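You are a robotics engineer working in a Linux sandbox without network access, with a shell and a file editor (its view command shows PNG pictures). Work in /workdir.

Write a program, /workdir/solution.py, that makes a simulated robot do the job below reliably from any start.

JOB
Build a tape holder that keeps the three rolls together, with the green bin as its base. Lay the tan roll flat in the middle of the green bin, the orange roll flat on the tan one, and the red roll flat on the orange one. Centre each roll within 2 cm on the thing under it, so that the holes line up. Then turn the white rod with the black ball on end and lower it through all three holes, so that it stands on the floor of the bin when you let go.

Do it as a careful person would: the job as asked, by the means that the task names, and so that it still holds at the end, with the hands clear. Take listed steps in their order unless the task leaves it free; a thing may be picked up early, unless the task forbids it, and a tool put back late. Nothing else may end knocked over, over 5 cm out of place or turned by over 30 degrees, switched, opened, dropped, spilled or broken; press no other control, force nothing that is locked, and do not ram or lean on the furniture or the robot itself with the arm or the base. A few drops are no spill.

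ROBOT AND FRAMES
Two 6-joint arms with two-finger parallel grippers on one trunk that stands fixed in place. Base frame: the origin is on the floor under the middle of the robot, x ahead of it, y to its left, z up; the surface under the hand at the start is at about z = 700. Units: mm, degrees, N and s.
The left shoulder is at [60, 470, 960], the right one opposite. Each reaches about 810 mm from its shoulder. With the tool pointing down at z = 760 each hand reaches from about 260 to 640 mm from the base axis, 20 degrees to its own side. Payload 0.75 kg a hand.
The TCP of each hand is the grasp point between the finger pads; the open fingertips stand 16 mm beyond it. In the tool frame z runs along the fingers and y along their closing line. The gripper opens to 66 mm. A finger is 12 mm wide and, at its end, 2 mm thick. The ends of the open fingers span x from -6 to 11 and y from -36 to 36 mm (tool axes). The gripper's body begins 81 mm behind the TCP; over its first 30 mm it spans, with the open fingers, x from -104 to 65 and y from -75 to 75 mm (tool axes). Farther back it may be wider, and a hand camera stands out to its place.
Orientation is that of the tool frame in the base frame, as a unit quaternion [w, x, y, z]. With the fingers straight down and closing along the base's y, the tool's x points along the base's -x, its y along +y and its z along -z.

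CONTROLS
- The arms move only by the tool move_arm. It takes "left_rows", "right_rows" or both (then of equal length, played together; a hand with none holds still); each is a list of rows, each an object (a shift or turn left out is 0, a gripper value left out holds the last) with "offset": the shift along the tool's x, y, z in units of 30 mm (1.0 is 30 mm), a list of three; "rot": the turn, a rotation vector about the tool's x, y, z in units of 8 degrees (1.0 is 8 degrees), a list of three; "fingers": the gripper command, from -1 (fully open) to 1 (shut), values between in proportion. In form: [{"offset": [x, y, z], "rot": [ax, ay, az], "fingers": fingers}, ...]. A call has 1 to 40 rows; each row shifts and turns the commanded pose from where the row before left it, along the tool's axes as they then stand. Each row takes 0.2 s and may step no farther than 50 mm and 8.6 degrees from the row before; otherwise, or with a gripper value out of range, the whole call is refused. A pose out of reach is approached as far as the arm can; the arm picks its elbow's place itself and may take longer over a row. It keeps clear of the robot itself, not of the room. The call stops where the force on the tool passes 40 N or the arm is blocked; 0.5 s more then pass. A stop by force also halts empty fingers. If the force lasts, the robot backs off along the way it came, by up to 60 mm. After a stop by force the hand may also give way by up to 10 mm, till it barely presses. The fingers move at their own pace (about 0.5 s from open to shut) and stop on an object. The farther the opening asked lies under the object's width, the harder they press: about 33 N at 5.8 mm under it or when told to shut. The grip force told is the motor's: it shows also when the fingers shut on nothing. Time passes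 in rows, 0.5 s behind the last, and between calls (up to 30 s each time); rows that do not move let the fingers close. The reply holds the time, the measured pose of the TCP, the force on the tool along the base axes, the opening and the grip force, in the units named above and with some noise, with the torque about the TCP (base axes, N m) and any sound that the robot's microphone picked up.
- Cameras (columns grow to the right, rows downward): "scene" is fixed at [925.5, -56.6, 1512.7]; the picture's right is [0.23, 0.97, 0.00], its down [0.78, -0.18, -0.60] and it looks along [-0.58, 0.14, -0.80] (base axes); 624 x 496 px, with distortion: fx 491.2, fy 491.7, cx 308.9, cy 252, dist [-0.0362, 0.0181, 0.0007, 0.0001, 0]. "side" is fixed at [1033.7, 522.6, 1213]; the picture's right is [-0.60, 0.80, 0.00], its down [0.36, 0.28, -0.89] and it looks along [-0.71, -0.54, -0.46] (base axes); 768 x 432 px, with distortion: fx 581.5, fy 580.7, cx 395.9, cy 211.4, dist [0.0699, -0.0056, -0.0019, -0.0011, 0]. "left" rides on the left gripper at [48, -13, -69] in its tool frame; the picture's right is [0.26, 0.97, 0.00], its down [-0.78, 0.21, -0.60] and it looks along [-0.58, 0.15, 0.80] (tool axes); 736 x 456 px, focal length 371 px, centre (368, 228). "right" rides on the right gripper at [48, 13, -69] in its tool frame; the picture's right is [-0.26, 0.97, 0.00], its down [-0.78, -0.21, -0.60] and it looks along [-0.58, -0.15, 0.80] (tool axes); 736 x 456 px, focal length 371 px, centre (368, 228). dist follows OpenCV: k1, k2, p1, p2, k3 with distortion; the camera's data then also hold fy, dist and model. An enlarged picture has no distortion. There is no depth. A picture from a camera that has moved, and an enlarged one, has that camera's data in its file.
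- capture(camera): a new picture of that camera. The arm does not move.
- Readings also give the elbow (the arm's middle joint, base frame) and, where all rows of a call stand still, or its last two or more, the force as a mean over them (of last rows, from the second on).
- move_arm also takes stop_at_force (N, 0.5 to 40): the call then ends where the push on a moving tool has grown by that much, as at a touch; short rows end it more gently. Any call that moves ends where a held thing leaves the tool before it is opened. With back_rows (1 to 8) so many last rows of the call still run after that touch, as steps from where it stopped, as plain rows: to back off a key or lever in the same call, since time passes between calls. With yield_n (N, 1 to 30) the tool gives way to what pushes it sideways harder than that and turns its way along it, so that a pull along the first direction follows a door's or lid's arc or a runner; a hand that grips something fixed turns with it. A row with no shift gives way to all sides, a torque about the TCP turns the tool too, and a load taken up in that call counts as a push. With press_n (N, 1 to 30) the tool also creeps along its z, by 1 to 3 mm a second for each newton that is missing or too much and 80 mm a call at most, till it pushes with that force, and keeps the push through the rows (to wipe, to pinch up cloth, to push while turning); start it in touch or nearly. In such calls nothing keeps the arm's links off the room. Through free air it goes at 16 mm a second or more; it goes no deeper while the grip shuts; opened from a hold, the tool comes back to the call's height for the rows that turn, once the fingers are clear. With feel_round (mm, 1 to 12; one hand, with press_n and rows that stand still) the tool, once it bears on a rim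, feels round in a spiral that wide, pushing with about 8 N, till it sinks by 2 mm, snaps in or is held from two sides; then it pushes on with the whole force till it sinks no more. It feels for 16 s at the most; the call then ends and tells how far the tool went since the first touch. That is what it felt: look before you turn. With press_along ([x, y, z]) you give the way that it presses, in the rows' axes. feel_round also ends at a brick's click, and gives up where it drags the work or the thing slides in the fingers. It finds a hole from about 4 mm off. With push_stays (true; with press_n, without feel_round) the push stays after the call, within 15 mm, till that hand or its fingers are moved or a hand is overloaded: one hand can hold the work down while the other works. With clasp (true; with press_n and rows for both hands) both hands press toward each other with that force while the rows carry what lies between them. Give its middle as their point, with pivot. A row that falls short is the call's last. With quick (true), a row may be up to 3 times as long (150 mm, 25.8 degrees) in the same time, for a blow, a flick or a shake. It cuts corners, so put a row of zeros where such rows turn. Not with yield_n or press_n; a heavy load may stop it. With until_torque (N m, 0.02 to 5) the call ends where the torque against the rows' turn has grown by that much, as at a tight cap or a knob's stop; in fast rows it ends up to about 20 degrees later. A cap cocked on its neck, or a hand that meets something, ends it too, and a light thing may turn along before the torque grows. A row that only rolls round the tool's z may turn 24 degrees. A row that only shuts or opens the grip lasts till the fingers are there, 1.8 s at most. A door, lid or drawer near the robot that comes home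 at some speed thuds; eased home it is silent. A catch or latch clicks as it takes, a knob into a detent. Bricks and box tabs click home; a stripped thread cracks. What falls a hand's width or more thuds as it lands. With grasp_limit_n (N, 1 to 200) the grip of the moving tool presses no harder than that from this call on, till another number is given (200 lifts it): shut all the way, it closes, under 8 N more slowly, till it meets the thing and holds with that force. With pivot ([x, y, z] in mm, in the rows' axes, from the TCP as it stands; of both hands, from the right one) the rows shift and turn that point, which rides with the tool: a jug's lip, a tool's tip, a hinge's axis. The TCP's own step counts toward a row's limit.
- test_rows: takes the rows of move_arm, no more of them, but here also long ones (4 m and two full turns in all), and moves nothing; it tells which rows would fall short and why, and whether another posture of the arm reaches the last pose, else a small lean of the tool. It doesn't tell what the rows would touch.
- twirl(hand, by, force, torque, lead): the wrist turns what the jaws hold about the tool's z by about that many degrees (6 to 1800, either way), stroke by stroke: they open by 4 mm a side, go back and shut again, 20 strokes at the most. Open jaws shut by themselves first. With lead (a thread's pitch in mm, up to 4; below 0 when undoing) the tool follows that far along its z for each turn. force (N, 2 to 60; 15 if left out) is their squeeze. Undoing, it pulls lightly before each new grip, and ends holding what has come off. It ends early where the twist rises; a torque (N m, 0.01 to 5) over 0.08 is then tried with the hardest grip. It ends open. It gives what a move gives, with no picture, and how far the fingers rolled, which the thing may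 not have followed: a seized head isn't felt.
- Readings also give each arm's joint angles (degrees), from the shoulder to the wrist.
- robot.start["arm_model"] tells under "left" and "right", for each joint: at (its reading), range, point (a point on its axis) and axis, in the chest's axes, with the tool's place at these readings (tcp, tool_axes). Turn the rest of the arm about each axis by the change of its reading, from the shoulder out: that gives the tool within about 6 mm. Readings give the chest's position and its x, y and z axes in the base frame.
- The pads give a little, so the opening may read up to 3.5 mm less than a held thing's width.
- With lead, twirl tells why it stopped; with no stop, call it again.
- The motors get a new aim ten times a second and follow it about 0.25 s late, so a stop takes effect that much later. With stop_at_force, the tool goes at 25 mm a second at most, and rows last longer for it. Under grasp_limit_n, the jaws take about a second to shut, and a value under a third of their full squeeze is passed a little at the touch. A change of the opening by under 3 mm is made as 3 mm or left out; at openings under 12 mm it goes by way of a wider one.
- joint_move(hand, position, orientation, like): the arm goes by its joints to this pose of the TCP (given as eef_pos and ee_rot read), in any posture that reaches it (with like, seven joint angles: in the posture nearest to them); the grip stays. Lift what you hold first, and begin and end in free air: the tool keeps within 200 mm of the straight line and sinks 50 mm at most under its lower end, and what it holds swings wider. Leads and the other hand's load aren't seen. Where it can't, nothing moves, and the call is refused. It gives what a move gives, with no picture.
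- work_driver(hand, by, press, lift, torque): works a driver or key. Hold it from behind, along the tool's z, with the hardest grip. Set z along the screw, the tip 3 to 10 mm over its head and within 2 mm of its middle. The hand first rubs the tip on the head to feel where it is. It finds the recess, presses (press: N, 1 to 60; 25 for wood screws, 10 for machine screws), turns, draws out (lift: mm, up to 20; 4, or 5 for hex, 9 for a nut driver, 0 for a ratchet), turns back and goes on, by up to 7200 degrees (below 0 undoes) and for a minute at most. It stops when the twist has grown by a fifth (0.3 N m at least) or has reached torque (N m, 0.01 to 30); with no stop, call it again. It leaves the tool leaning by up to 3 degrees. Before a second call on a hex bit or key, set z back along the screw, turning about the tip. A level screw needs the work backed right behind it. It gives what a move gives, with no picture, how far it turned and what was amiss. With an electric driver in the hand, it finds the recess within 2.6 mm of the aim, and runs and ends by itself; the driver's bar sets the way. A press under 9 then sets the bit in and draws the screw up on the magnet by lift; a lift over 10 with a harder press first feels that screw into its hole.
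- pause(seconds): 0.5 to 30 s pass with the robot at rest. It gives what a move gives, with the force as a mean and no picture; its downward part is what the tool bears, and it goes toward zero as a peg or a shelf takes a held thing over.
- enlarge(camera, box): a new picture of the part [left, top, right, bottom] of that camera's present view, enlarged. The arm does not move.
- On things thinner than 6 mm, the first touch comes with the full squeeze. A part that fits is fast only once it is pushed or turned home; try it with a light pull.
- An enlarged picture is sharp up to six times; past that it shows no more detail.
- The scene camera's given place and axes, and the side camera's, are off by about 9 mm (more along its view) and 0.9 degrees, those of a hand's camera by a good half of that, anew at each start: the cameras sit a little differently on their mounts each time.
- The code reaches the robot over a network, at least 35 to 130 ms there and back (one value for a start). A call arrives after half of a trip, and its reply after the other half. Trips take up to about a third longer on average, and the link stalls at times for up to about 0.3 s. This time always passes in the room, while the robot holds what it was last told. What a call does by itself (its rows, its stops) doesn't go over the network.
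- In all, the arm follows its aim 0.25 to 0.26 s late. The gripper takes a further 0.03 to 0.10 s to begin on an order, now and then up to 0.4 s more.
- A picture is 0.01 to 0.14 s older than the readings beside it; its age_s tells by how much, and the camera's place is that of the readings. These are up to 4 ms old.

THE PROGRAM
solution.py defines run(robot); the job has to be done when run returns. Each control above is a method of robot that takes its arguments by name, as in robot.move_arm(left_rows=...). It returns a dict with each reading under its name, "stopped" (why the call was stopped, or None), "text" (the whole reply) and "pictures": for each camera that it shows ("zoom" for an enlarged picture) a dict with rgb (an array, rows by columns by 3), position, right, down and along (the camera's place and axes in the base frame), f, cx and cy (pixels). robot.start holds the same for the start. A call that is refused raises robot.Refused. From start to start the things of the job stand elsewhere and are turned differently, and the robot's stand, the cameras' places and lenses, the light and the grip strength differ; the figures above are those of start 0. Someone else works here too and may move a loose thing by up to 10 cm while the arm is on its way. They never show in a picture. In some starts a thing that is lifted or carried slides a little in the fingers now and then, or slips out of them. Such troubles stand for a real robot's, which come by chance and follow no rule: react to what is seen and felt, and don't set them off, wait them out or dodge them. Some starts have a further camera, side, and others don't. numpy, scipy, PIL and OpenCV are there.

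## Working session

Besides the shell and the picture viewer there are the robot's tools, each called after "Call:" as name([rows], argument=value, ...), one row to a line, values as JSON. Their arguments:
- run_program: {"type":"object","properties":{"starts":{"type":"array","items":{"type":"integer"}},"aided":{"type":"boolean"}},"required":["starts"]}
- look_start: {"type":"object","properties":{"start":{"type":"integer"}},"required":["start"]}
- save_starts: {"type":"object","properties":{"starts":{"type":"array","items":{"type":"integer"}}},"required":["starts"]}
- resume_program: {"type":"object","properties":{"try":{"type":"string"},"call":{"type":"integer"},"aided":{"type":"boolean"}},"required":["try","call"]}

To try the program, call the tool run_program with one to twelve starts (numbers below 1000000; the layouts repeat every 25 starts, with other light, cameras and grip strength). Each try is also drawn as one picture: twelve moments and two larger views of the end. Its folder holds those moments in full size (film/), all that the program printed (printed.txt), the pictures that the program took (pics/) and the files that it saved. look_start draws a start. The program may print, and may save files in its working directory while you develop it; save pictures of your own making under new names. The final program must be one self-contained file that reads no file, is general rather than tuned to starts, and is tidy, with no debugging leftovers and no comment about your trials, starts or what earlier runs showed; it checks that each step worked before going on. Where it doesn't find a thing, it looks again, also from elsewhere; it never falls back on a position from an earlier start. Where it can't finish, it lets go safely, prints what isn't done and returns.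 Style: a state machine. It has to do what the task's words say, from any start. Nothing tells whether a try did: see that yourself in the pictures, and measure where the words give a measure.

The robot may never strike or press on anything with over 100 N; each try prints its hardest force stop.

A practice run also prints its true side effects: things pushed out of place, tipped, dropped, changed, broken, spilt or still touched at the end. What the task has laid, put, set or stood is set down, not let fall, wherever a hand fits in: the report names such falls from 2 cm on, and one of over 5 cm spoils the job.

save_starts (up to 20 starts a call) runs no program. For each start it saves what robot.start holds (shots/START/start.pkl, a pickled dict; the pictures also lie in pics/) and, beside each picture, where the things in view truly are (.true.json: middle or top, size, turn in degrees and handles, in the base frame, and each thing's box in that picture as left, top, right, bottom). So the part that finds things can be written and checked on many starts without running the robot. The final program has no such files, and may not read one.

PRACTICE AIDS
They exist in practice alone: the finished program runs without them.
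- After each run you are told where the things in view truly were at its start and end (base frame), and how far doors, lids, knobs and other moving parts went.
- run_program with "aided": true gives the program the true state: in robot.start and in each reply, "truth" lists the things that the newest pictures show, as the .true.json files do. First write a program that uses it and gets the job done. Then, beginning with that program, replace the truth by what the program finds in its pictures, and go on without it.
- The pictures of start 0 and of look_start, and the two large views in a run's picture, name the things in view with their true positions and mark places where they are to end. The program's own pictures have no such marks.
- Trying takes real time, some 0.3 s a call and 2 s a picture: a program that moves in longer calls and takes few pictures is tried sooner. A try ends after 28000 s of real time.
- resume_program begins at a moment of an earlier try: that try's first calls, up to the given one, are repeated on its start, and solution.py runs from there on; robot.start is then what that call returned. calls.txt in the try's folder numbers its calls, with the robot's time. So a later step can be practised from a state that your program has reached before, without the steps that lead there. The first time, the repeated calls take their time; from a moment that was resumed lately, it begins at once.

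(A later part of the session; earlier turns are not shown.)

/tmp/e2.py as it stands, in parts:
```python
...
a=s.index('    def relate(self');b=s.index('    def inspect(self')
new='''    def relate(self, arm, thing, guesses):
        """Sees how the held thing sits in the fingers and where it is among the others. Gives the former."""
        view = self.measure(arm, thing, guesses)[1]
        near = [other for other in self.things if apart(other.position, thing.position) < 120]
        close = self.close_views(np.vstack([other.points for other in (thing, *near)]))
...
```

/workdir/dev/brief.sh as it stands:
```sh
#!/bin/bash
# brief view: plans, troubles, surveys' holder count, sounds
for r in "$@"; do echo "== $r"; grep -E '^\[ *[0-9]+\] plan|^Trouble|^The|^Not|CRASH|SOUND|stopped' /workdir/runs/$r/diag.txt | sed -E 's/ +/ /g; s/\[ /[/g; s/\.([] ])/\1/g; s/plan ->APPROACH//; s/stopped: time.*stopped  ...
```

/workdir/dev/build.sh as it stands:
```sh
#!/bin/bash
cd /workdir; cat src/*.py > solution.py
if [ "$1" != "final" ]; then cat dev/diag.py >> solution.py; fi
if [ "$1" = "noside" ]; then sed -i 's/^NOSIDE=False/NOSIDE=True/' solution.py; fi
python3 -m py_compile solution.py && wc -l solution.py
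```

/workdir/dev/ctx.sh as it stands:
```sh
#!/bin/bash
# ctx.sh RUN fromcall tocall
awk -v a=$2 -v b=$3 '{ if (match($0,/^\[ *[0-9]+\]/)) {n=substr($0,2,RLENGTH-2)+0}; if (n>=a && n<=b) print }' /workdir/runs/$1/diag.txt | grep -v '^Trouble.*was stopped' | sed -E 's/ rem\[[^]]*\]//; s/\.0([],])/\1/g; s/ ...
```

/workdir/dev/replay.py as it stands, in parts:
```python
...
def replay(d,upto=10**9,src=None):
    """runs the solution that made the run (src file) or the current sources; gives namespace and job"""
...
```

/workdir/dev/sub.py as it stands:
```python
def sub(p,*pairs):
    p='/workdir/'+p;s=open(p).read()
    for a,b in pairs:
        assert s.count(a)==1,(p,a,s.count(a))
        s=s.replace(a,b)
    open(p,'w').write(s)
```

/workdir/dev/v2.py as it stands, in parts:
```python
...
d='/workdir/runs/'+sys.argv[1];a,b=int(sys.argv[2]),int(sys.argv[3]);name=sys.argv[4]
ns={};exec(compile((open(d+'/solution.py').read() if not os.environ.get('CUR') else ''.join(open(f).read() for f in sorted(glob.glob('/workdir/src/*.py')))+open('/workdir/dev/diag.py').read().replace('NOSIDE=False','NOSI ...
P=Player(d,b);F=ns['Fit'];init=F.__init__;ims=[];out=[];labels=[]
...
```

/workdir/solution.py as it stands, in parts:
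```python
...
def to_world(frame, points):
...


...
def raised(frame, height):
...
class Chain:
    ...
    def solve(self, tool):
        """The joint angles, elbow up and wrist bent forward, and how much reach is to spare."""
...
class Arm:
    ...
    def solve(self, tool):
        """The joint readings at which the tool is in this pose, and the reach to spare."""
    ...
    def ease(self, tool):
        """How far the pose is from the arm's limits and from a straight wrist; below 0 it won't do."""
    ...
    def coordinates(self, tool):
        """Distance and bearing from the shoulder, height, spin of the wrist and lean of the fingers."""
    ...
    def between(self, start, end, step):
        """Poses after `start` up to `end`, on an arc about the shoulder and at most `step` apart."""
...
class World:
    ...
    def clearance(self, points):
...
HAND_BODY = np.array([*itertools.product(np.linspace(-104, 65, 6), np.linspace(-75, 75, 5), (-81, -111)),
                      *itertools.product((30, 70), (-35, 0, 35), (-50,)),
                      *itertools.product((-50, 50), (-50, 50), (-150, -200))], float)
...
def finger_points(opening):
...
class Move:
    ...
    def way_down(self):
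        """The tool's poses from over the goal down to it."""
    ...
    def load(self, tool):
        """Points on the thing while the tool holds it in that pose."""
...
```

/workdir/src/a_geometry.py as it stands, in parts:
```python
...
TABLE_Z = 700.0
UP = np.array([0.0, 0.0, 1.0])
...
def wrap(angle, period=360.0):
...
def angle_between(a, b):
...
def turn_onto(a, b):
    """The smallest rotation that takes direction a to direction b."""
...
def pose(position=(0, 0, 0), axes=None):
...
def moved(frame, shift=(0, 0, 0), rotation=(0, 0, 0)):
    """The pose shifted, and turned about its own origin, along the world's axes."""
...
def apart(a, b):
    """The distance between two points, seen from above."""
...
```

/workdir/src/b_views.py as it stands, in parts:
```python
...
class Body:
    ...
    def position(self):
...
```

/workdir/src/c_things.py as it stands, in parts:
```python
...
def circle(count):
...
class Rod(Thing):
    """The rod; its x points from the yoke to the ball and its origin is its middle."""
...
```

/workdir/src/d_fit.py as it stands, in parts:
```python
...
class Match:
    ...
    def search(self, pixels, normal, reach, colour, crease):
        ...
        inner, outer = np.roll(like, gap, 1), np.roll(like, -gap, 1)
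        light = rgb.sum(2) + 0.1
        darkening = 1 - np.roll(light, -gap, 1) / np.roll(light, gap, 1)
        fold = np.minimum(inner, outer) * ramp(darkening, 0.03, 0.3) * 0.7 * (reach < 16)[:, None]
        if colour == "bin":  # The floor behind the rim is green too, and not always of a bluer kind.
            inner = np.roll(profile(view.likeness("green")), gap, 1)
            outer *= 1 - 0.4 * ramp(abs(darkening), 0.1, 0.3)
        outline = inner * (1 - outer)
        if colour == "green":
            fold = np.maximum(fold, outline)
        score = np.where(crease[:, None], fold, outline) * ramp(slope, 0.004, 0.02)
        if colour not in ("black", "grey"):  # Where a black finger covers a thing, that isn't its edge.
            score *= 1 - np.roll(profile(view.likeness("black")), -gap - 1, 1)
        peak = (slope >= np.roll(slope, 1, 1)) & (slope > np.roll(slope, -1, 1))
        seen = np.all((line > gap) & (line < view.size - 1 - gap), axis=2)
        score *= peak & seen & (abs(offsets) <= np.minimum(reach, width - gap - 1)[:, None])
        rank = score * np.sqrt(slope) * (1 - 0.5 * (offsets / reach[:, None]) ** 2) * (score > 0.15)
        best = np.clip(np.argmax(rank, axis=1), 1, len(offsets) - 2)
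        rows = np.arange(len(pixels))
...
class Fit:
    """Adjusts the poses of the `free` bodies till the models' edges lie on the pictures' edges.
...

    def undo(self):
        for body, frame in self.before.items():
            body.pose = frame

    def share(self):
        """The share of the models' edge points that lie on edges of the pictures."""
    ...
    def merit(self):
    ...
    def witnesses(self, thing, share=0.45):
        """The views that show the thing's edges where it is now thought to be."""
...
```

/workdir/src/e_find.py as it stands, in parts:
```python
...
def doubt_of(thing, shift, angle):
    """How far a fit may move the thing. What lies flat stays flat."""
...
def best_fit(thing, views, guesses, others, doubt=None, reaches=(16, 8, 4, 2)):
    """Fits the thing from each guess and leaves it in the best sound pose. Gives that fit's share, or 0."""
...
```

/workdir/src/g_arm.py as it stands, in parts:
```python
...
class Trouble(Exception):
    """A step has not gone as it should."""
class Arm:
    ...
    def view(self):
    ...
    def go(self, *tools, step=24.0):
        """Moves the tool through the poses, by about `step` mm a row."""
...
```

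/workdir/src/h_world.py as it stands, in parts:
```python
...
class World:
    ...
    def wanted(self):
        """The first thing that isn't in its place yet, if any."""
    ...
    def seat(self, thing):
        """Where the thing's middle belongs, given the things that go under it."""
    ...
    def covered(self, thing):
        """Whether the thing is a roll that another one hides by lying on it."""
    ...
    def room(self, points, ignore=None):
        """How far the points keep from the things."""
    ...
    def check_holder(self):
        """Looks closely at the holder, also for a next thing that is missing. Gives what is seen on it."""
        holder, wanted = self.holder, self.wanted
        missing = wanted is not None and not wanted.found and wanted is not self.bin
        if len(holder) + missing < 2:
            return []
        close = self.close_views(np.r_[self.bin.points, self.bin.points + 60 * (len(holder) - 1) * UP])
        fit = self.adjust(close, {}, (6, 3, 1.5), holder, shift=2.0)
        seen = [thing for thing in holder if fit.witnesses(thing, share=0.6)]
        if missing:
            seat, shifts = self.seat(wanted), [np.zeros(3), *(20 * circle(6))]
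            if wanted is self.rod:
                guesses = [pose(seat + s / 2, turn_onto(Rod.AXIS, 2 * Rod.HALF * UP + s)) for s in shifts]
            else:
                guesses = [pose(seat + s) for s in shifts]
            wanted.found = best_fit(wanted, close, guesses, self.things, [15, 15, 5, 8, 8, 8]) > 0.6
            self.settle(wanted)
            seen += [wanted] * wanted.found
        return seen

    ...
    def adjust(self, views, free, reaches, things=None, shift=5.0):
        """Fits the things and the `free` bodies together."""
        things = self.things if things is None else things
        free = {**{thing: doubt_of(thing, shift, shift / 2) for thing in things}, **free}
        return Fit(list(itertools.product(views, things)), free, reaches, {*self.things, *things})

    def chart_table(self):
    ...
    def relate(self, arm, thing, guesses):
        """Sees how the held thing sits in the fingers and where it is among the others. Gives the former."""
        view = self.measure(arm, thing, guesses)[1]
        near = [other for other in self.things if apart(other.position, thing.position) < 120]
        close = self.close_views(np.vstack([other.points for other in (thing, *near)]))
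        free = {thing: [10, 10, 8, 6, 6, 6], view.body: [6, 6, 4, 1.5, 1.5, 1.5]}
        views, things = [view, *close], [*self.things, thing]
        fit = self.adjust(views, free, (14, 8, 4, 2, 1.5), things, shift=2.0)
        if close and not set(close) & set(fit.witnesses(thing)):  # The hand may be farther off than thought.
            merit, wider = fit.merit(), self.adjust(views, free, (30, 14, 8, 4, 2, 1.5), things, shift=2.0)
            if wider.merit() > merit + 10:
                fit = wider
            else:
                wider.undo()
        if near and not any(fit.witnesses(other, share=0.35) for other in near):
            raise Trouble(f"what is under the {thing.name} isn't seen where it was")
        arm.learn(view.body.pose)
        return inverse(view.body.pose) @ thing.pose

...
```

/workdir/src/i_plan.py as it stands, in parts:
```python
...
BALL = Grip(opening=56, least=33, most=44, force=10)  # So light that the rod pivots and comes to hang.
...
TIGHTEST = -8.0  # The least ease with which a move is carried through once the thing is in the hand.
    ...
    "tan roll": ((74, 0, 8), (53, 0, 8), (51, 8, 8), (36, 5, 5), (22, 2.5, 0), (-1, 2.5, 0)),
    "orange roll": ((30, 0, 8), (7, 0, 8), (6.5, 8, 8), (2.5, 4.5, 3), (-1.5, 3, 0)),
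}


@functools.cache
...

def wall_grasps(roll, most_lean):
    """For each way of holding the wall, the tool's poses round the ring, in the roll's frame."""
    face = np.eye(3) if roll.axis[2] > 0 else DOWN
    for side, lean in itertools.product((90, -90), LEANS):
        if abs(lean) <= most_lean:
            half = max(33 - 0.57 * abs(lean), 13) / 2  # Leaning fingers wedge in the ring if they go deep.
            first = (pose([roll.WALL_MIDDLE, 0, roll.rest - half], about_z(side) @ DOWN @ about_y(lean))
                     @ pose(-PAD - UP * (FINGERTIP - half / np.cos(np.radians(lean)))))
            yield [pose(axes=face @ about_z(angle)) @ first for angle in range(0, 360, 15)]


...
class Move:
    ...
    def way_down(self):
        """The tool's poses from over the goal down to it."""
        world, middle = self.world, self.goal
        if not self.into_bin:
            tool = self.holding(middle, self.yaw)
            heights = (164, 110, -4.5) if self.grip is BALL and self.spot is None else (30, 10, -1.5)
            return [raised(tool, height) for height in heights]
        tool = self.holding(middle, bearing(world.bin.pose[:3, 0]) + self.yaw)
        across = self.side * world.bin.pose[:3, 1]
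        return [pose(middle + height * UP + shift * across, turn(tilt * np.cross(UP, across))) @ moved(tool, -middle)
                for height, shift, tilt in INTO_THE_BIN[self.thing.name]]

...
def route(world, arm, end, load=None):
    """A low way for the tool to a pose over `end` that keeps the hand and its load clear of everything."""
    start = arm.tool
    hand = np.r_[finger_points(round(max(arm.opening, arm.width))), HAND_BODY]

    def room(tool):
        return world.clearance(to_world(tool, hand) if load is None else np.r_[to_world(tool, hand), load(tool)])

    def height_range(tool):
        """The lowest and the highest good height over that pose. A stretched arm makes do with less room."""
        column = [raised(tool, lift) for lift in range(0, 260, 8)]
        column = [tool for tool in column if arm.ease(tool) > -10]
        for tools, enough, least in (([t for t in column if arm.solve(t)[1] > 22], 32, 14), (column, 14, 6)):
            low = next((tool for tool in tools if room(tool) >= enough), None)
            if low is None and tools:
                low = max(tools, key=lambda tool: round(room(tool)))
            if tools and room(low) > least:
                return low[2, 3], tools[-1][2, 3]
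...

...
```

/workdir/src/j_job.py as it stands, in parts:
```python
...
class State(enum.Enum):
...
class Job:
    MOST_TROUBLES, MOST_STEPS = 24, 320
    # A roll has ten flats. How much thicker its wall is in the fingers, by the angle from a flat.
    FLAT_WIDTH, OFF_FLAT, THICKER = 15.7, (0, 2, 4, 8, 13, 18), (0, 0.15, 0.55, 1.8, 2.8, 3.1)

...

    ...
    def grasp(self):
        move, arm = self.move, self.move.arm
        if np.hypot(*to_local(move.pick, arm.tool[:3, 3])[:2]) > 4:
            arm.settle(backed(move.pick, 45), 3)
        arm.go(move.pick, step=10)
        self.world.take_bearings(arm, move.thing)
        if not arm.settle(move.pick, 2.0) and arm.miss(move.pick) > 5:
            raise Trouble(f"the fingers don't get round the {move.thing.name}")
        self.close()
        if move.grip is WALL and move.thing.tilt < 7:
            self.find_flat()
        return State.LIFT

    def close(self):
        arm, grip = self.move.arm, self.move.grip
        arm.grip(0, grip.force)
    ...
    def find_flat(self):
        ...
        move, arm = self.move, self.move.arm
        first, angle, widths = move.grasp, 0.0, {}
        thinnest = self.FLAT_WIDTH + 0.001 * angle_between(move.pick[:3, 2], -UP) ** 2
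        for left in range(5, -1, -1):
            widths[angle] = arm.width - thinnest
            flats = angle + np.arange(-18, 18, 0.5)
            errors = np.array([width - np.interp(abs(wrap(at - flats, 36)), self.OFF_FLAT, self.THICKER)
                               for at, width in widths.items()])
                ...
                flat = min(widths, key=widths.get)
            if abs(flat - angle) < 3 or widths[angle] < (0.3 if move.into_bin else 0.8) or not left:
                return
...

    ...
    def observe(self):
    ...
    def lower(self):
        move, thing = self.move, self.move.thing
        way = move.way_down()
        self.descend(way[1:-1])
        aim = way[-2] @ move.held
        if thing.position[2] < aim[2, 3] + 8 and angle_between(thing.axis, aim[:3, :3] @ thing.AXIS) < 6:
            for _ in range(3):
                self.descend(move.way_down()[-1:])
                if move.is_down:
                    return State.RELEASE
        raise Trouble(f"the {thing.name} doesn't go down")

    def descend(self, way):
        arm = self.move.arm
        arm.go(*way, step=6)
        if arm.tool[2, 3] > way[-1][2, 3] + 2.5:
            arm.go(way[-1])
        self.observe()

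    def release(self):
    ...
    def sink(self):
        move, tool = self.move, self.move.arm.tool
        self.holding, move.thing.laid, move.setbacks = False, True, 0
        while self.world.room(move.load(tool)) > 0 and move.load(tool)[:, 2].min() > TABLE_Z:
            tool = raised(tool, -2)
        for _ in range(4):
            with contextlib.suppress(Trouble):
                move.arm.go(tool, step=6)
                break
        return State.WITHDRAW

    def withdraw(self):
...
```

```bash
cd /workdir/dev; grep -n "shadow\|reach < 16\|np.maximum(fold" ../src/*.py; cat > w1.py <<'EOF'
from replay import *
import io,contextlib
d='/workdir/runs/020_start2'
with contextlib.redirect_stdout(io.StringIO()): ns,job=replay(d,106,d+'/solution.py')
m=job.move;a=m.arm;W=job.world;g=ns
end=m.way_down()[0];print(a.coordinates(a.tool),a.coordinates(end),a.ease(a.tool),a.ease(end))
hand=np.r_[finger_points(16),HAND_BODY]
for t in [a.tool]+a.between(a.tool,end,22):
    col=[raised(t,l) for l in range(0,260,8)];ok=[c for c in col if a.ease(c)>-10]
    rm=[W.clearance(np.r_[to_world(c,hand),m.load(c)]) for c in ok]
    print(a.coordinates(t)[:4].round(),len(ok),round(a.ease(t)),a.solve(t)[0].round(),np.round(rm[::3]))
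print(a.chain.low,a.chain.high)
EOF
python3 w1.py
```

```text
../src/b_views.py:15:    "shadow": (75, 90, 205, 220, 0.32, 0.38),
../src/b_views.py:91:                match = ramp(-val, -0.42, -0.28) * ramp(-sat * val, -0.16, -0.10) * (1 - self.likeness("shadow"))
../src/d_fit.py:65:        fold = np.minimum(inner, outer) * ramp(darkening, 0.03, 0.3) * 0.7 * (reach < 16)[:, None]
../src/d_fit.py:71:            fold = np.maximum(fold, outline)
[ 574.6   22.2 -203.1  166.1    0.5   -0.8   -0. ] [499.5  58.8 -94.9 133.8   0.5  -1.    0. ] -14.275214412542937 49.24518354433633
[ 575.   22. -203.  166.] 0 -14 [ 23.  61.  48.  -1.  71. 167.] []
[ 570.   24. -197.  164.] 0 -11 [ 25.  59.  51.  -1.  71. 165.] []
[ 566.   26. -191.  163.] 25 -7 [ 27.  57.  53.  -1.  70. 164.] [ 38.  62.  68.  68.  68.  86. 110. 134. 158.]
[ 562.   28. -185.  161.] 26 -4 [ 29.  56.  55.  -1.  70. 162.] [ 44.  68.  80.  80.  80.  92. 116. 140. 164.]
[ 558.   30. -179.  159.] 27 0 [ 31.  54.  57.  -1.  69. 160.] [ 50.  74.  95.  95.  95.  98. 122. 146. 170.]
[ 554.   32. -173.  157.] 27 3 [ 33.  52.  59.  -1.  69. 158.] [ 56.  80. 100. 100. 100. 104. 128. 152. 176.]
[ 550.   34. -167.  155.] 27 7 [ 35.  51.  61.  -1.  69. 157.] [ 62.  86. 100. 100. 100. 110. 134. 158. 182.]
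[ 545.   36. -161.  154.] 28 10 [ 37.  49.  62.  -1.  68. 155.] [ 68.  88.  99. 100. 100. 116. 140. 164. 188. 212.]
[ 541.   38. -155.  152.] 28 14 [ 39.  48.  64.  -1.  68. 153.] [ 66.  75.  90. 100. 100. 122. 146. 168. 188. 209.]
[ 537.   40. -149.  150.] 28 18 [ 41.  47.  66.  -1.  68. 151.] [ 51.  65.  80.  90. 104. 122. 142. 163. 184. 206.]
[ 533.   42. -143.  148.] 29 21 [ 43.  45.  67.  -1.  68. 149.] [ 40.  56.  64.  78.  96. 116. 138. 160. 183. 206.]
[ 529.   45. -137.  146.] 29 25 [ 45.  44.  68.  -1.  68. 148.] [ 35.  38.  51.  70.  91. 114. 137. 160. 184. 207.]
[ 525.   47. -131.  145.] 29 28 [ 47.  42.  70.  -1.  68. 146.] [ 17.  24.  45.  68.  91. 115. 139. 163. 187. 211.]
[ 520.   49. -125.  143.] 29 32 [ 49.  41.  71.  -1.  68. 144.] [ -0.  24.  48.  72.  96. 120. 144. 168. 192. 216.]
[ 516.   51. -119.  141.] 29 35 [ 51.  40.  72.  -1.  68. 142.] [  6.  30.  54.  78. 102. 126. 150. 174. 198. 222.]
[ 512.   53. -113.  139.] 29 39 [ 53.  38.  73.  -1.  68. 141.] [ 12.  36.  60.  84. 108. 132. 156. 180. 204. 228.]
[ 508.   55. -107.  137.] 30 42 [ 55.  37.  75.  -2.  69. 139.] [ 18.  42.  66.  90. 114. 138. 162. 186. 210. 234.]
[ 504.   57. -101.  136.] 30 46 [ 57.  36.  76.  -2.  69. 137.] [ 24.  48.  72.  96. 120. 144. 168. 192. 216. 240.]
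[500.  59. -95. 134.] 30 49 [ 60.  35.  77.  -2.  69. 135.] [ 30.  54.  78. 102. 126. 150. 174. 198. 222. 246.]
[-175. -104.    2. -175. -105. -175.] [175.  70. 178. 175. 126. 175.]
```

```bash
cd /workdir/dev; python3 - <<'EOF'
from sub import sub
import os;os.chdir('/workdir')
sub('src/d_fit.py',
('''    def undo(self):
        for body, frame in self.before.items():
            body.pose = frame

''',''),
('''        if colour == "green":
            fold = np.maximum(fold, outline)
''','''        if colour == "green":  # The bin's label begins right under its lip.
            fold = np.maximum(fold, outline)
'''))
sub('src/h_world.py',
('''        """Fits the things and the `free` bodies together."""
        things = self.things if things is None else things
        free = {**{thing: doubt_of(thing, shift, shift / 2) for thing in things}, **free}
        return Fit(list(itertools.product(views, things)), free, reaches, {*self.things, *things})
''','''        """Fits the things and the `free` bodies together. Covered rolls go along with the bin."""
        riders, before = [roll for roll in self.holder if self.covered(roll)], self.bin.position
        things = [thing for thing in things or self.things if thing not in riders]
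        free = {**{thing: doubt_of(thing, shift, shift / 2) for thing in things}, **free}
        fit = Fit(list(itertools.product(views, things)), free, reaches, {*self.things, *things})
        for rider in riders:
            rider.pose = moved(rider.pose, self.bin.position - before)
        return fit
'''),
('''            merit, wider = fit.merit(), self.adjust(views, free, (30, 14, 8, 4, 2, 1.5), things, shift=2.0)
            if wider.merit() > merit + 10:
                fit = wider
            else:
                wider.undo()
        if near and not any(fit.witnesses(other, share=0.35) for other in near):
''','''            merit, poses = fit.merit(), {body: body.pose for body in (view.body, *things)}
            wider = self.adjust(views, free, (30, 14, 8, 4, 2, 1.5), things, shift=2.0)
            if wider.merit() > merit + 10:
                fit = wider
            else:
                for body in poses:
                    body.pose = poses[body]
        under = [other for other in near if apart(other.position, thing.position) < 45]
        if under and not any(fit.witnesses(other, share=0.35) for other in under):
'''),
('''            seat, shifts = self.seat(wanted), [np.zeros(3), *(20 * circle(6))]
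            if wanted is self.rod:
                guesses = [pose(seat + s / 2, turn_onto(Rod.AXIS, 2 * Rod.HALF * UP + s)) for s in shifts]
            else:
                guesses = [pose(seat + s) for s in shifts]
            wanted.found = best_fit(wanted, close, guesses, self.things, [15, 15, 5, 8, 8, 8]) > 0.6
''','''            seat, shifts = self.seat(wanted), [np.zeros(3), *(20 * circle(8))]
            if wanted is self.rod:  # It may lean, and its foot may have caught on a roll.
                guesses = [pose(seat + s / 2 + height * UP, turn_onto(Rod.AXIS, Rod.HALF * UP + 1.4 * s))
                           for s in shifts for height in (0, 45)]
            else:
                guesses = [pose(seat + s) for s in shifts]
            wanted.found = best_fit(wanted, close, guesses, self.things, [15, 15, 8, 8, 8, 8]) > 0.6
'''))
sub('src/i_plan.py',
('''            heights = (164, 110, -4.5) if self.grip is BALL and self.spot is None else (30, 10, -1.5)
''','''            heights = THROUGH_THE_HOLES if self.grip is BALL and self.spot is None else (30, 10, -1.5)
'''),
('''    "orange roll": ((30, 0, 8), (7, 0, 8), (6.5, 8, 8), (2.5, 4.5, 3), (-1.5, 3, 0)),
}
''','''    "orange roll": ((30, 0, 8), (7, 0, 8), (6.5, 8, 8), (2.5, 4.5, 3), (-1.5, 3, 0)),
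}
THROUGH_THE_HOLES = (164, 120, 76, 32, -4.5)  # Heights of the rod's foot; it is aimed anew in each roll.
'''),
('''    start = arm.tool
    hand = np.r_[finger_points(round(max(arm.opening, arm.width))), HAND_BODY]
''','''    start, hand = arm.tool, hand_points(max(arm.opening, arm.width))
    least_ease = min(arm.ease(start), TIGHTEST) - 2
'''),
('''if arm.ease(tool) > -10]''','''if arm.ease(tool) > least_ease]'''),
('''def wall_grasps(''','''def hand_points(opening):
    return np.r_[finger_points(round(opening)), HAND_BODY]


def wall_grasps('''))
sub('src/j_job.py',
('''            flats = angle + np.arange(-18, 18, 0.5)
''',''),
('''        first, angle, widths = move.grasp, 0.0, {}
''','''        first, angle, widths, flats = move.grasp, 0.0, {}, np.arange(-18, 18, 0.5)
'''),
('''            if abs(flat - angle) < 3 or''','''            if abs(wrap(flat - angle, 36)) < 3 or'''),
('''        way = move.way_down()
        self.descend(way[1:-1])
        aim = way[-2] @ move.held
        if thing.position[2] < aim[2, 3] + 8 and angle_between(thing.axis, aim[:3, :3] @ thing.AXIS) < 6:
            for _ in range(3):
                self.descend(move.way_down()[-1:])
                if move.is_down:
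                    return State.RELEASE
        raise Trouble(f"the {thing.name} doesn't go down")

    def descend(self, way):
        arm = self.move.arm
        arm.go(*way, step=6)
        if arm.tool[2, 3] > way[-1][2, 3] + 2.5:
            arm.go(way[-1])
        self.observe()
''','''        count = len(move.way_down())
        for stage in [slice(1, -1)] if move.into_bin else [slice(i, i + 1) for i in range(1, count - 1)]:
            way = move.way_down()[stage]
            self.descend(way)
            aim = way[-1] @ move.held
            if thing.position[2] > aim[2, 3] + 8 or angle_between(thing.axis, aim[:3, :3] @ thing.AXIS) > 6:
                raise Trouble(f"the {thing.name} doesn't follow the hand down")
            if move.grip is BALL and apart(thing.position, move.goal) > 5:
                move.arm.go(move.way_down()[stage][-1])
        for _ in range(3):
            self.descend(move.way_down()[-1:])
            if move.is_down:
                return State.RELEASE
        raise Trouble(f"the {thing.name} doesn't come to rest")

    def descend(self, way):
        arm = self.move.arm
        arm.go(*way, step=6)
        short = arm.tool[2, 3] - way[-1][2, 3]
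        if short > self.BLOCKED:
            arm.go(raised(arm.tool, short + 10), step=10)  # The first part of it only takes the push off.
            raise Trouble(f"the {self.move.thing.name} has caught on something")
        if short > 2.5:
            arm.go(way[-1])
        self.observe()
'''),
('''    MOST_TROUBLES, MOST_STEPS = 24, 320
''','''    MOST_TROUBLES, MOST_STEPS = 24, 320
    BLOCKED = 12.0  # An arm that falls this far short on its way down bears on something.
'''),
('''        move, tool = self.move, self.move.arm.tool
        self.holding, move.thing.laid, move.setbacks = False, True, 0
        while self.world.room(move.load(tool)) > 0 and move.load(tool)[:, 2].min() > TABLE_Z:
            tool = raised(tool, -2)
        for _ in range(4):
            with contextlib.suppress(Trouble):
                move.arm.go(tool, step=6)
                break
        return State.WITHDRAW
''','''        move, arm = self.move, self.move.arm
        self.holding, move.thing.laid, move.setbacks = False, True, 0
        for _ in range(16):
            lower = raised(arm.tool, -22)
            hand = to_world(lower, hand_points(arm.width))
            if min(self.world.room(hand), hand[:, 2].min() - TABLE_Z) < 0:
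                break
            with contextlib.suppress(Trouble):
                arm.go(lower, step=6)
            if (short := arm.tool[2, 3] - lower[2, 3]) > self.BLOCKED:
                arm.go(raised(arm.tool, short - 3))
                break
        return State.WITHDRAW
'''))
EOF
cd ..; dev/build.sh noside; cd dev; python3 t11.py 2>&1 | tail -3
```

```text
2023 solution.py
    s.start=pickle.load(open(f'shots/{n}/start.pkl','rb'));TT=[]
                        ~~~~^^^^^^^^^^^^^^^^^^^^^^^^^^^^^
FileNotFoundError: [Errno 2] No such file or directory: 'shots/0/start.pkl'
```

```bash
cd /workdir/dev; python3 - <<'EOF'
from sub import sub
import os;os.chdir('/workdir')
sub('src/j_job.py',
('''                arm.go(lower, step=6)
            if (short := arm.tool[2, 3] - lower[2, 3]) > self.BLOCKED:
                arm.go(raised(arm.tool, short - 3))
                break
''','''                arm.go(lower, step=6)
                if (short := arm.tool[2, 3] - lower[2, 3]) > self.BLOCKED:
                    arm.go(raised(arm.tool, short - 3))  # This only takes the push off.
                    break
'''))
EOF
cd ..; dev/build.sh noside
```

```text
2023 solution.py
```

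Call:
run_program(starts=[11,12,2,19,35,14,15,16,17,18], aided=true)

```text
start 11: the program ran to its end; ended at 238 s after 169 calls; force stops 0; side effects: none; picture: runs/021_start11/film.png
truly, at the start (base frame, mm): tape roll middle [344.0, 288.0, 724.0], turned 106.0 degrees; first green parts bin top [344.0, 70.0, 706.0], turned -91.0 degrees; marking tape roll middle [418.0, -220.0, 725.0], turned -14.0 degrees; warning tape roll middle [552.0, -67.0, 724.0], turned -175.0 degrees; downrod middle [571.0, 242.0, 721.0], turned -92.0 degrees; parts bin middle [344.0, 70.0, 730.0], turned -91.0 degrees
truly, at the end (base frame, mm): tape roll middle [338.0, 71.0, 730.0], turned 19.0 degrees; first green parts bin top [340.0, 68.0, 706.0], turned -90.0 degrees; marking tape roll middle [337.0, 70.0, 779.0], turned -126.0 degrees; warning tape roll middle [338.0, 72.0, 828.0], turned -150.0 degrees; downrod middle [340.0, 71.0, 806.0], turned 70.0 degrees
The tape holder is built.
cpu 37 s False

start 12: the program ran to its end; ended at 311 s after 219 calls; force stops 0; side effects: none; picture: runs/021_start12/film.png
truly, at the start (base frame, mm): tape roll middle [374.0, 233.0, 724.0], turned -12.0 degrees; first green parts bin top [380.0, -44.0, 706.0], turned -90.0 degrees; marking tape roll middle [397.0, -245.0, 725.0], turned -76.0 degrees; warning tape roll middle [541.0, -88.0, 724.0], turned -177.0 degrees; downrod middle [580.0, 131.0, 721.0], turned 166.0 degrees; parts bin middle [380.0, -44.0, 730.0], turned -90.0 degrees
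truly, at the end (base frame, mm): tape roll middle [371.0, -63.0, 730.0], turned -75.0 degrees; first green parts bin top [371.0, -46.0, 706.0], turned -87.0 degrees; marking tape roll middle [372.0, -58.0, 779.0], turned -15.0 degrees; warning tape roll middle [375.0, -54.0, 828.0], turned -165.0 degrees; downrod middle [370.0, -55.0, 806.0], turned -79.0 degrees
Trouble in LOWER: the rod has caught on something
Trouble in LOWER: the rod has caught on something
The tape holder is built.
cpu 53 s False

start 2: the program ran to its end; ended at 225 s after 177 calls; force stops 0; side effects: none; picture: runs/021_start2/film.png
truly, at the start (base frame, mm): tape roll middle [379.0, 184.0, 724.0], turned -48.0 degrees; first green parts bin top [368.0, -39.0, 706.0], turned -102.0 degrees; marking tape roll middle [367.0, -300.0, 725.0], turned -89.0 degrees; warning tape roll middle [625.0, -288.0, 724.0], turned 0.0 degrees; downrod middle [569.0, 204.0, 721.0], turned 153.0 degrees; parts bin middle [368.0, -39.0, 730.0], turned -102.0 degrees
truly, at the end (base frame, mm): tape roll middle [359.0, -33.0, 730.0], turned 44.0 degrees; marking tape roll middle [358.0, -32.0, 779.0], turned 7.0 degrees; warning tape roll middle [358.0, -32.0, 828.0], turned 49.0 degrees; downrod middle [369.0, -27.0, 806.0], turned 163.0 degrees
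The tape holder is built.
cpu 38 s False

start 19: the program ran to its end; ended at 231 s after 162 calls; force stops 0; side effects: none; picture: runs/021_start19/film.png
truly, at the start (base frame, mm): tape roll middle [398.0, 150.0, 724.0], turned -9.0 degrees; first green parts bin top [367.0, -51.0, 706.0], turned 4.0 degrees; marking tape roll middle [358.0, -229.0, 725.0], turned -4.0 degrees; warning tape roll middle [548.0, -337.0, 724.0], turned -125.0 degrees; downrod middle [578.0, 28.0, 721.0], turned 4.0 degrees; parts bin middle [367.0, -51.0, 730.0], turned 4.0 degrees
truly, at the end (base frame, mm): tape roll middle [367.0, -49.0, 730.0], turned -2.0 degrees; marking tape roll middle [366.0, -51.0, 779.0], turned 39.0 degrees; warning tape roll middle [365.0, -52.0, 828.0], turned -126.0 degrees; downrod middle [576.0, 4.0, 720.0], turned 1.0 degrees
Trouble in PLAN: no hand can get at the rod
Trouble in LIFT: the left arm was stopped in row 5 (left hand): the held thing left the tool; the commanded pose is now the measured one
Trouble in PLAN: no hand can get at the rod
Trouble in PLAN: no hand can get at the rod
Not in place: rod
cpu 54 s False

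start 35: the program ran to its end; ended at 265 s after 194 calls; force stops 0; side effects: none; picture: runs/021_start35/film.png
truly, at the start (base frame, mm): tape roll middle [370.0, -11.0, 724.0], turned -90.0 degrees; first green parts bin top [463.0, -202.0, 706.0], turned 41.0 degrees; marking tape roll middle [354.0, -408.0, 725.0], turned -72.0 degrees; warning tape roll middle [543.0, -430.0, 724.0], turned 73.0 degrees; downrod middle [453.0, 111.0, 721.0], turned -10.0 degrees; parts bin middle [463.0, -202.0, 730.0], turned 41.0 degrees; tape measure middle [750.0, -391.0, 733.0], turned -90.0 degrees
truly, at the end (base frame, mm): tape roll middle [455.0, -197.0, 730.0], turned -66.0 degrees; marking tape roll middle [455.0, -196.0, 779.0], turned -31.0 degrees; warning tape roll middle [455.0, -198.0, 828.0], turned 106.0 degrees; downrod middle [451.0, -197.0, 806.0], turned 123.0 degrees; parts bin middle [455.0, -199.0, 730.0], turned 41.0 degrees
The tape holder is built.
cpu 45 s False

start 14: the program ran to its end; ended at 258 s after 192 calls; force stops 0; side effects: none; picture: runs/021_start14/film.png
truly, at the start (base frame, mm): tape roll middle [412.0, 281.0, 724.0], turned 153.0 degrees; first green parts bin top [420.0, 57.0, 706.0], turned -1.0 degrees; marking tape roll middle [411.0, -166.0, 725.0], turned 84.0 degrees; warning tape roll middle [587.0, -120.0, 724.0], turned 143.0 degrees; downrod middle [615.0, 233.0, 721.0], turned 61.0 degrees; parts bin middle [420.0, 57.0, 730.0], turned -1.0 degrees
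truly, at the end (base frame, mm): tape roll middle [421.0, 49.0, 730.0], turned 0.0 degrees; marking tape roll middle [419.0, 48.0, 779.0], turned 37.0 degrees; warning tape roll middle [418.0, 51.0, 828.0], turned 159.0 degrees; downrod middle [417.0, 50.0, 806.0], turned -161.0 degrees
The tape holder is built.
cpu 43 s False

start 15: the program ran to its end; ended at 377 s after 267 calls; force stops 0; side effects: none; picture: runs/021_start15/film.png
truly, at the start (base frame, mm): tape roll middle [378.0, 328.0, 724.0], turned 91.0 degrees; first green parts bin top [489.0, 41.0, 706.0], turned -171.0 degrees; marking tape roll middle [355.0, -197.0, 725.0], turned 121.0 degrees; warning tape roll middle [579.0, -148.0, 724.0], turned 17.0 degrees; downrod middle [547.0, 303.0, 721.0], turned 160.0 degrees; parts bin middle [489.0, 41.0, 730.0], turned -171.0 degrees; tape measure middle [750.0, -182.0, 733.0], turned -90.0 degrees
truly, at the end (base frame, mm): tape roll middle [488.0, 33.0, 730.0], turned -137.0 degrees; first green parts bin top [489.0, 34.0, 706.0], turned -174.0 degrees; marking tape roll middle [486.0, 31.0, 779.0], turned 79.0 degrees; warning tape roll middle [487.0, 33.0, 828.0], turned 54.0 degrees; downrod middle [494.0, 28.0, 806.0], turned -89.0 degrees
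Trouble in LIFT: the left arm was stopped in row 4 (left hand): the held thing left the tool; the commanded pose is now the measured one
Trouble in LOWER: the orange roll doesn't come to rest
Trouble in CARRY: the orange roll can't be put down as it is held
Trouble in CARRY: the orange roll can't be put down as it is held
The tape holder is built.
cpu 80 s False

start 16: the program ran to its end; ended at 289 s after 205 calls; force stops 0; side effects: none; picture: runs/021_start16/film.png
truly, at the start (base frame, mm): tape roll middle [378.0, 346.0, 724.0], turned 66.0 degrees; first green parts bin top [337.0, 43.0, 706.0], turned 77.0 degrees; marking tape roll middle [392.0, -187.0, 725.0], turned -19.0 degrees; warning tape roll middle [583.0, -249.0, 724.0], turned -119.0 degrees; downrod middle [618.0, 190.0, 721.0], turned -71.0 degrees; parts bin middle [337.0, 43.0, 730.0], turned 77.0 degrees
truly, at the end (base frame, mm): tape roll middle [343.0, 44.0, 730.0], turned -31.0 degrees; marking tape roll middle [343.0, 45.0, 779.0], turned -103.0 degrees; warning tape roll middle [342.0, 45.0, 828.0], turned -61.0 degrees; downrod middle [356.0, 41.0, 806.0], turned 3.0 degrees
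truly, parts that move: front side flap of the ninth fan carton turns from 0 (shut) to 194 (open) degrees: 194 at the start, 194 to 194 on the way, 194 at the end
Trouble in APPROACH: the right hand's camera doesn't show the orange roll where it was
The tape holder is built.
cpu 47 s False

start 17: the program ran to its end; ended at 212 s after 155 calls; force stops 0; side effects: none; picture: runs/021_start17/film.png
truly, at the start (base frame, mm): tape roll middle [390.0, 288.0, 724.0], turned 100.0 degrees; first green parts bin top [368.0, 17.0, 706.0], turned -10.0 degrees; marking tape roll middle [365.0, -192.0, 725.0], turned 147.0 degrees; warning tape roll middle [586.0, -176.0, 724.0], turned 38.0 degrees; downrod middle [556.0, 221.0, 721.0], turned 52.0 degrees; parts bin middle [368.0, 17.0, 730.0], turned -10.0 degrees; tape measure middle [750.0, -173.0, 733.0], turned -90.0 degrees
truly, at the end (base frame, mm): tape roll middle [364.0, 8.0, 730.0], turned -76.0 degrees; first green parts bin top [364.0, 9.0, 706.0], turned -9.0 degrees; marking tape roll middle [364.0, 7.0, 779.0], turned 137.0 degrees; warning tape roll middle [363.0, 9.0, 828.0], turned 60.0 degrees; downrod middle [363.0, 9.0, 806.0], turned -175.0 degrees
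The tape holder is built.
cpu 36 s False

start 18: the program ran to its end; ended at 238 s after 164 calls; force stops 0; side effects: none; picture: runs/021_start18/film.png
truly, at the start (base frame, mm): tape roll middle [353.0, 296.0, 724.0], turned 106.0 degrees; first green parts bin top [370.0, 84.0, 706.0], turned -99.0 degrees; marking tape roll middle [374.0, -132.0, 725.0], turned 115.0 degrees; warning tape roll middle [584.0, -211.0, 724.0], turned -166.0 degrees; downrod middle [544.0, 306.0, 721.0], turned 27.0 degrees; parts bin middle [370.0, 84.0, 730.0], turned -99.0 degrees; tape measure middle [750.0, -134.0, 733.0], turned -90.0 degrees
truly, at the end (base frame, mm): tape roll middle [363.0, 82.0, 730.0], turned 9.0 degrees; marking tape roll middle [363.0, 82.0, 779.0], turned -25.0 degrees; warning tape roll middle [362.0, 83.0, 828.0], turned -130.0 degrees; downrod middle [362.0, 82.0, 806.0], turned 15.0 degrees
Trouble in APPROACH: the right hand's camera doesn't show the red roll where it was
The tape holder is built.
cpu 40 s False
```

```bash
cd /workdir; dev/ctx.sh 021_start12 110 230; echo; dev/ctx.sh 021_start19 110 230; dev/brief.sh 019_start19
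```

```text
[111] carry ->ALIGN w15.6 tool[389.2 -97.8 881.5] true[376 -50 872] tilt1 est-true[162.2 -42.1 -120.3] tilt1.4 at[491 33 -1 -10] held[4.3 43.3 13.5] ax[-9.3 0.9 -56.5]
[113] align ->LOWER w15.6 tool[390.1 -91.8 883.5] true[376 -50 872] tilt1 est-true[-0.8 -0.1 0.3] tilt1.1 inbin[4.3 5.8 142] ph-6.0 held[5.7 43.9 11.3] ax[-10.4 0.3 -56.3]
[119] lower ->RELEASE w15.6 tool[388.9 -95.2 840.4] true[375 -54 828] tilt0 est-true[-1.1 0.3 0.4] tilt0.1 inbin[8.3 4.6 98] ph-6.0 held[5.7 44 11.3] ax[-10.3 0.1 -56.4]
[123] release ->SURVEY w33.6 tool[379.2 -97.9 895] true[375 -54 828] tilt0 est-true[-1 0.4 0.3] tilt0.0 inbin[8.3 4.6 98] ph-6.0
[126] survey ->PLAN gauge[1.8 6.9] tan[6.5 13.6 0.3] orange[-0.8 -0.5 0.3] red[-1.1 0.2 0.3] rod[-0.6 -1.2 -0] holder 4
[126] plan ->APPROACH rod left pick[549 -22 8 -0]
[133] approach->GRASP w55.6 tool[503.8 155.2 770] off[0 0.3 -1.9 -1.5 3.2 2.5] true[580 131 721] tilt0 est-true[-0.5 -0.8 -0] tilt0.0
[136] grasp ->LIFT w38.2 tool[504.6 148.1 724.4] true[580 131 721] tilt0 est-true[-0.5 -0.8 -0] tilt0.0
[137] lift ->UPEND w37.8 tool[502.2 150.6 908.9] true[503 147 821] tilt90 est-true[76.5 -16.8 -100] tilt0.0 hang11 ball[3 0 4]
[142] upend ->CARRY w37.0 tool[543.7 235.5 921.3] true[546 213 834] tilt103 est-true[7.3 1.6 7.6] tilt74.2 at[539 -120 0 59] hang45 ball[1.5 1.1 1.3]
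[144] carry ->ALIGN w36.0 tool[376.6 -52.5 1067.7] true[391 -55 982] tilt89 est-true[162.3 269.6 -140.4] tilt74.2 at[616 -150 -8 44] hang45 ball[1.5 1.1 1.3]
[152] align ->LOWER w36.0 tool[379.4 -51.9 1051] true[378 -54 970] tilt90 est-true[-1.1 -1.1 -0.2] tilt89.7 inbin[8.4 7.6 240] ph15.0 hang43 ball[2.5 2.1 1.6]
[160] lower ->TROUBLE w36.0 tool[376.2 -52 939.9] true[375 -51 861] tilt89 est-true[-1.6 -2.3 23.6] tilt89.5 inbin[5.3 4.7 131] ph9.0 hang43 ball[2.5 2 1.7]
Trouble in LOWER: the rod has caught on something
[161] recover ->UPEND w36.0 tool[376.3 -52 940.4] true[376 -51 862] tilt89 est-true[-2.6 -2.3 22.6] tilt89.5 hang43 ball[2.5 2 1.7]
[165] upend ->CARRY w36.0 tool[402.3 197.7 964.6] true[404 174 886] tilt101 est-true[12.1 -0.2 3.6] tilt71.1 at[440 -120 0 59] hang45 ball[3 1.2 0.8]
[167] carry ->ALIGN w36.0 tool[378 -48.6 1066.6] true[373 -53 987] tilt91 est-true[43.1 226.8 -97.4] tilt71.1 at[613 -164 -14 44] hang45 ball[3 1.2 0.8]
[175] align ->LOWER w36.0 tool[375.7 -50.8 1055] true[376 -53 975] tilt91 est-true[-1.1 -1.8 -0.7] tilt89.3 inbin[7.3 5.6 245] ph-13.0 hang45 ball[2.7 2 1.3]
[183] lower ->TROUBLE w35.8 tool[376.4 -50 938.8] true[375 -49 861] tilt89 est-true[1.3 -3.8 21] tilt89.4 inbin[3.2 3.8 131] ph13.0 hang45 ball[3.4 1.9 0.9]
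Trouble in LOWER: the rod has caught on something
[184] recover ->UPEND w35.8 tool[376.5 -50.4 939.5] true[375 -50 861] tilt89 est-true[1.3 -2.8 21] tilt89.4 hang45 ball[3.4 1.9 0.9]
[188] upend ->CARRY w35.8 tool[401.5 197.2 950.5] true[411 172 876] tilt100 est-true[7.2 3.6 0.1] tilt71.0 at[439 -120 0 60] hang47 ball[3.8 1.2 0.1]
[191] carry ->ALIGN w34.2 tool[377.8 -50.8 1062.3] true[378 -56 990] tilt92 est-true[40.2 231.6 -113.9] tilt71.0 at[615 -164 -16 45] hang47 ball[3.8 1.2 0.1]
[199] align ->LOWER w34.2 tool[373.4 -53.1 1051.3] true[375 -51 979] tilt91 est-true[-1.2 -2.5 -2.8] tilt89.5 inbin[5.2 3.7 249] ph15.0 hang45 ball[4.7 2 -4.7]
[212] lower ->RELEASE w34.2 tool[375.7 -54.9 880.5] true[374 -54 807] tilt91 est-true[1.7 0.3 -1.4] tilt89.2 inbin[8.1 2.6 77] ph-4.0 hang47 ball[4.8 1.8 -4.9]
[216] release ->SURVEY w52.2 tool[381 -12 915.4] true[370 -55 806] tilt90 est-true[1 2.8 -1.4] tilt86.9 inbin[8.9 -1.5 76] ph8.0
The tape holder is built.
[219] survey ->DONE gauge[2.4 6.8] tan[7.5 13.6 0.3] orange[0.2 -0.5 0.3] red[-0.3 0.1 0.3] rod[0.7 2.6 -1.5] holder 5

[110] carry ->ALIGN w15.6 tool[411.2 -48 873] true[373 -51 866] tilt1 est-true[170.2 -292.2 -111] tilt0.6 at[554 140 -1 -1] held[-2.3 -45.3 6.9] ax[-0 0 -57.3]
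[115] align ->LOWER w15.6 tool[408.3 -49.1 863.7] true[364 -52 857] tilt1 est-true[-1 0.6 0.4] tilt0.7 inbin[-2.2 -3.9 127] ph15.0 held[-2.3 -45.2 6.9] ax[-0 -0.1 -57.3]
[121] lower ->RELEASE w15.6 tool[410.4 -49.9 836] true[365 -52 828] tilt0 est-true[0.2 -0.3 1.4] tilt0.8 inbin[-1.2 -3.9 98] ph15.0 held[-2.3 -45.2 6.9] ax[-0 -0.1 -57.3]
[125] release ->SURVEY w33.8 tool[410.6 -48.6 893] true[365 -52 828] tilt0 est-true[0.3 0.4 0.3] tilt0.0 inbin[-1.2 -3.9 98] ph15.0
[128] survey ->PLAN gauge[-1 -5.1] tan[-3.7 -2.1 0.3] orange[0.5 0 0.3] red[-0.5 1 0.3] rod[-0.7 0 0] holder 4
[128] plan ->APPROACH rod left spot [460 144] pick[672 131 -24 19]
[132] approach->PLAN w37.6 tool[539 70.4 802.7] off[-1.1 1.1 -1.6 5.1 1.4 -4.8] true[578 28 721] tilt0 est-true[-0.2 -1.8 -0] tilt0.0
[132] plan ->TROUBLE 
Trouble in PLAN: no hand can get at the rod
[132] recover ->SURVEY 
[136] survey ->PLAN gauge[-1 -5] tan[-3.7 -2.1 0.3] orange[0.5 0 0.3] red[-0.5 1 0.3] rod[-0.7 -0.4 0] holder 4
[136] plan ->APPROACH rod left spot [484 120] pick[672 131 -25 23]
[140] approach->PLAN w37.6 tool[530.5 69.2 825.8] off[-0.5 0.2 0.9 4.5 -1.3 -2.1] true[578 28 721] tilt0 est-true[-0.8 -0.6 0] tilt0.0
[140] plan ->APPROACH rod left spot [436 120] pick[672 129 -24 19]
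[147] approach->GRASP w37.6 tool[558 44 766] off[-1.3 0.6 -0.8 6.2 0.9 0.1] true[578 28 721] tilt0 est-true[-0.6 -0.6 0] tilt0.0
[150] grasp ->LIFT w23.9 tool[571.1 28.7 725.8] true[578 28 721] tilt0 est-true[-0.6 -0.6 0] tilt0.0
 stopped in row 5 (left hand): the held thing left the tool
[151] lift ->TROUBLE w0.0 tool[570.8 29 759.5] true[576 3 720] tilt84 est-true[1.4 24.4 1] tilt0.0 hang110 ball[80.1 0 36]
[152] recover ->WITHDRAW w0.0 tool[570.8 28.9 759.4] true[576 4 720] tilt81 est-true[1.4 23.4 1] tilt0.0
[154] withdraw->SURVEY w36.9 tool[555.1 44.1 812.8] true[576 4 720] tilt81 est-true[1.4 23.4 1] tilt0.0
[159] survey ->PLAN gauge[-0.9 -5.1] tan[-3.7 -2.1 0.3] orange[0.5 0 0.3] red[-0.5 0.9 0.3] rod[-0.8 -0.8 1] holder 4
[159] plan ->TROUBLE 
Trouble in PLAN: no hand can get at the rod
[159] recover ->SURVEY 
[162] survey ->PLAN gauge[-0.8 -5.2] tan[-3.7 -2.1 0.3] orange[0.5 0 0.3] red[-0.5 0.9 0.3] rod[-0.6 -0.9 1] holder 4
[162] plan ->TROUBLE 
Trouble in PLAN: no hand can get at the rod
Not in place: rod
[162] give_up ->DONE 
== 019_start19
[10]  tan roll left pick[424 -136 -0 10]
[46]  orange roll right pick[420 126 -0 -0]
Trouble in APPROACH: the right hand's camera doesn't show the orange roll where it was
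[62]  orange roll right pick[429 -68 -0 -0]
[101]  red roll right pick[550 -86 -0 -0]
[138]  rod left spot [436 120] pick[673 132 -24 19]
 stopped in row 9 (left hand): the force on the tool passed its limit at 40 N (the readings are from after the stop); the commande
Trouble in GRASP: the left arm was stopped in row 9 (left hand): the force on the tool passed its limit at 40 N (the readings are 
[154]  rod left spot [532 168] pick[669 132 -24 19]
[192]  rod left pick[539 -83 8 0]
 stopped in row 25 (left hand): the force on the tool passed its limit at 40 N (the readings are from after the stop); the command
Trouble in GRASP: the left arm was stopped in row 25 (left hand): the force on the tool passed its limit at 40 N (the readings are
 stopped in row 9 (left hand): the force on the tool passed its limit at 40 N (the readings are from after the stop); the commande
Trouble in WITHDRAW: the left arm was stopped in row 9 (left hand): the force on the tool passed its limit at 40 N (the readings a
[210]  rod left pick[576 109 -8 10]
 stopped in row 9 (left hand): the held thing left the tool; the commanded pose is now the measured one
Trouble in LIFT: the left arm was stopped in row 9 (left hand): the held thing left the tool; the commanded pose is now the measur
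[228]  rod left pick[580 111 -8 -0]
The tape holder is built.
```

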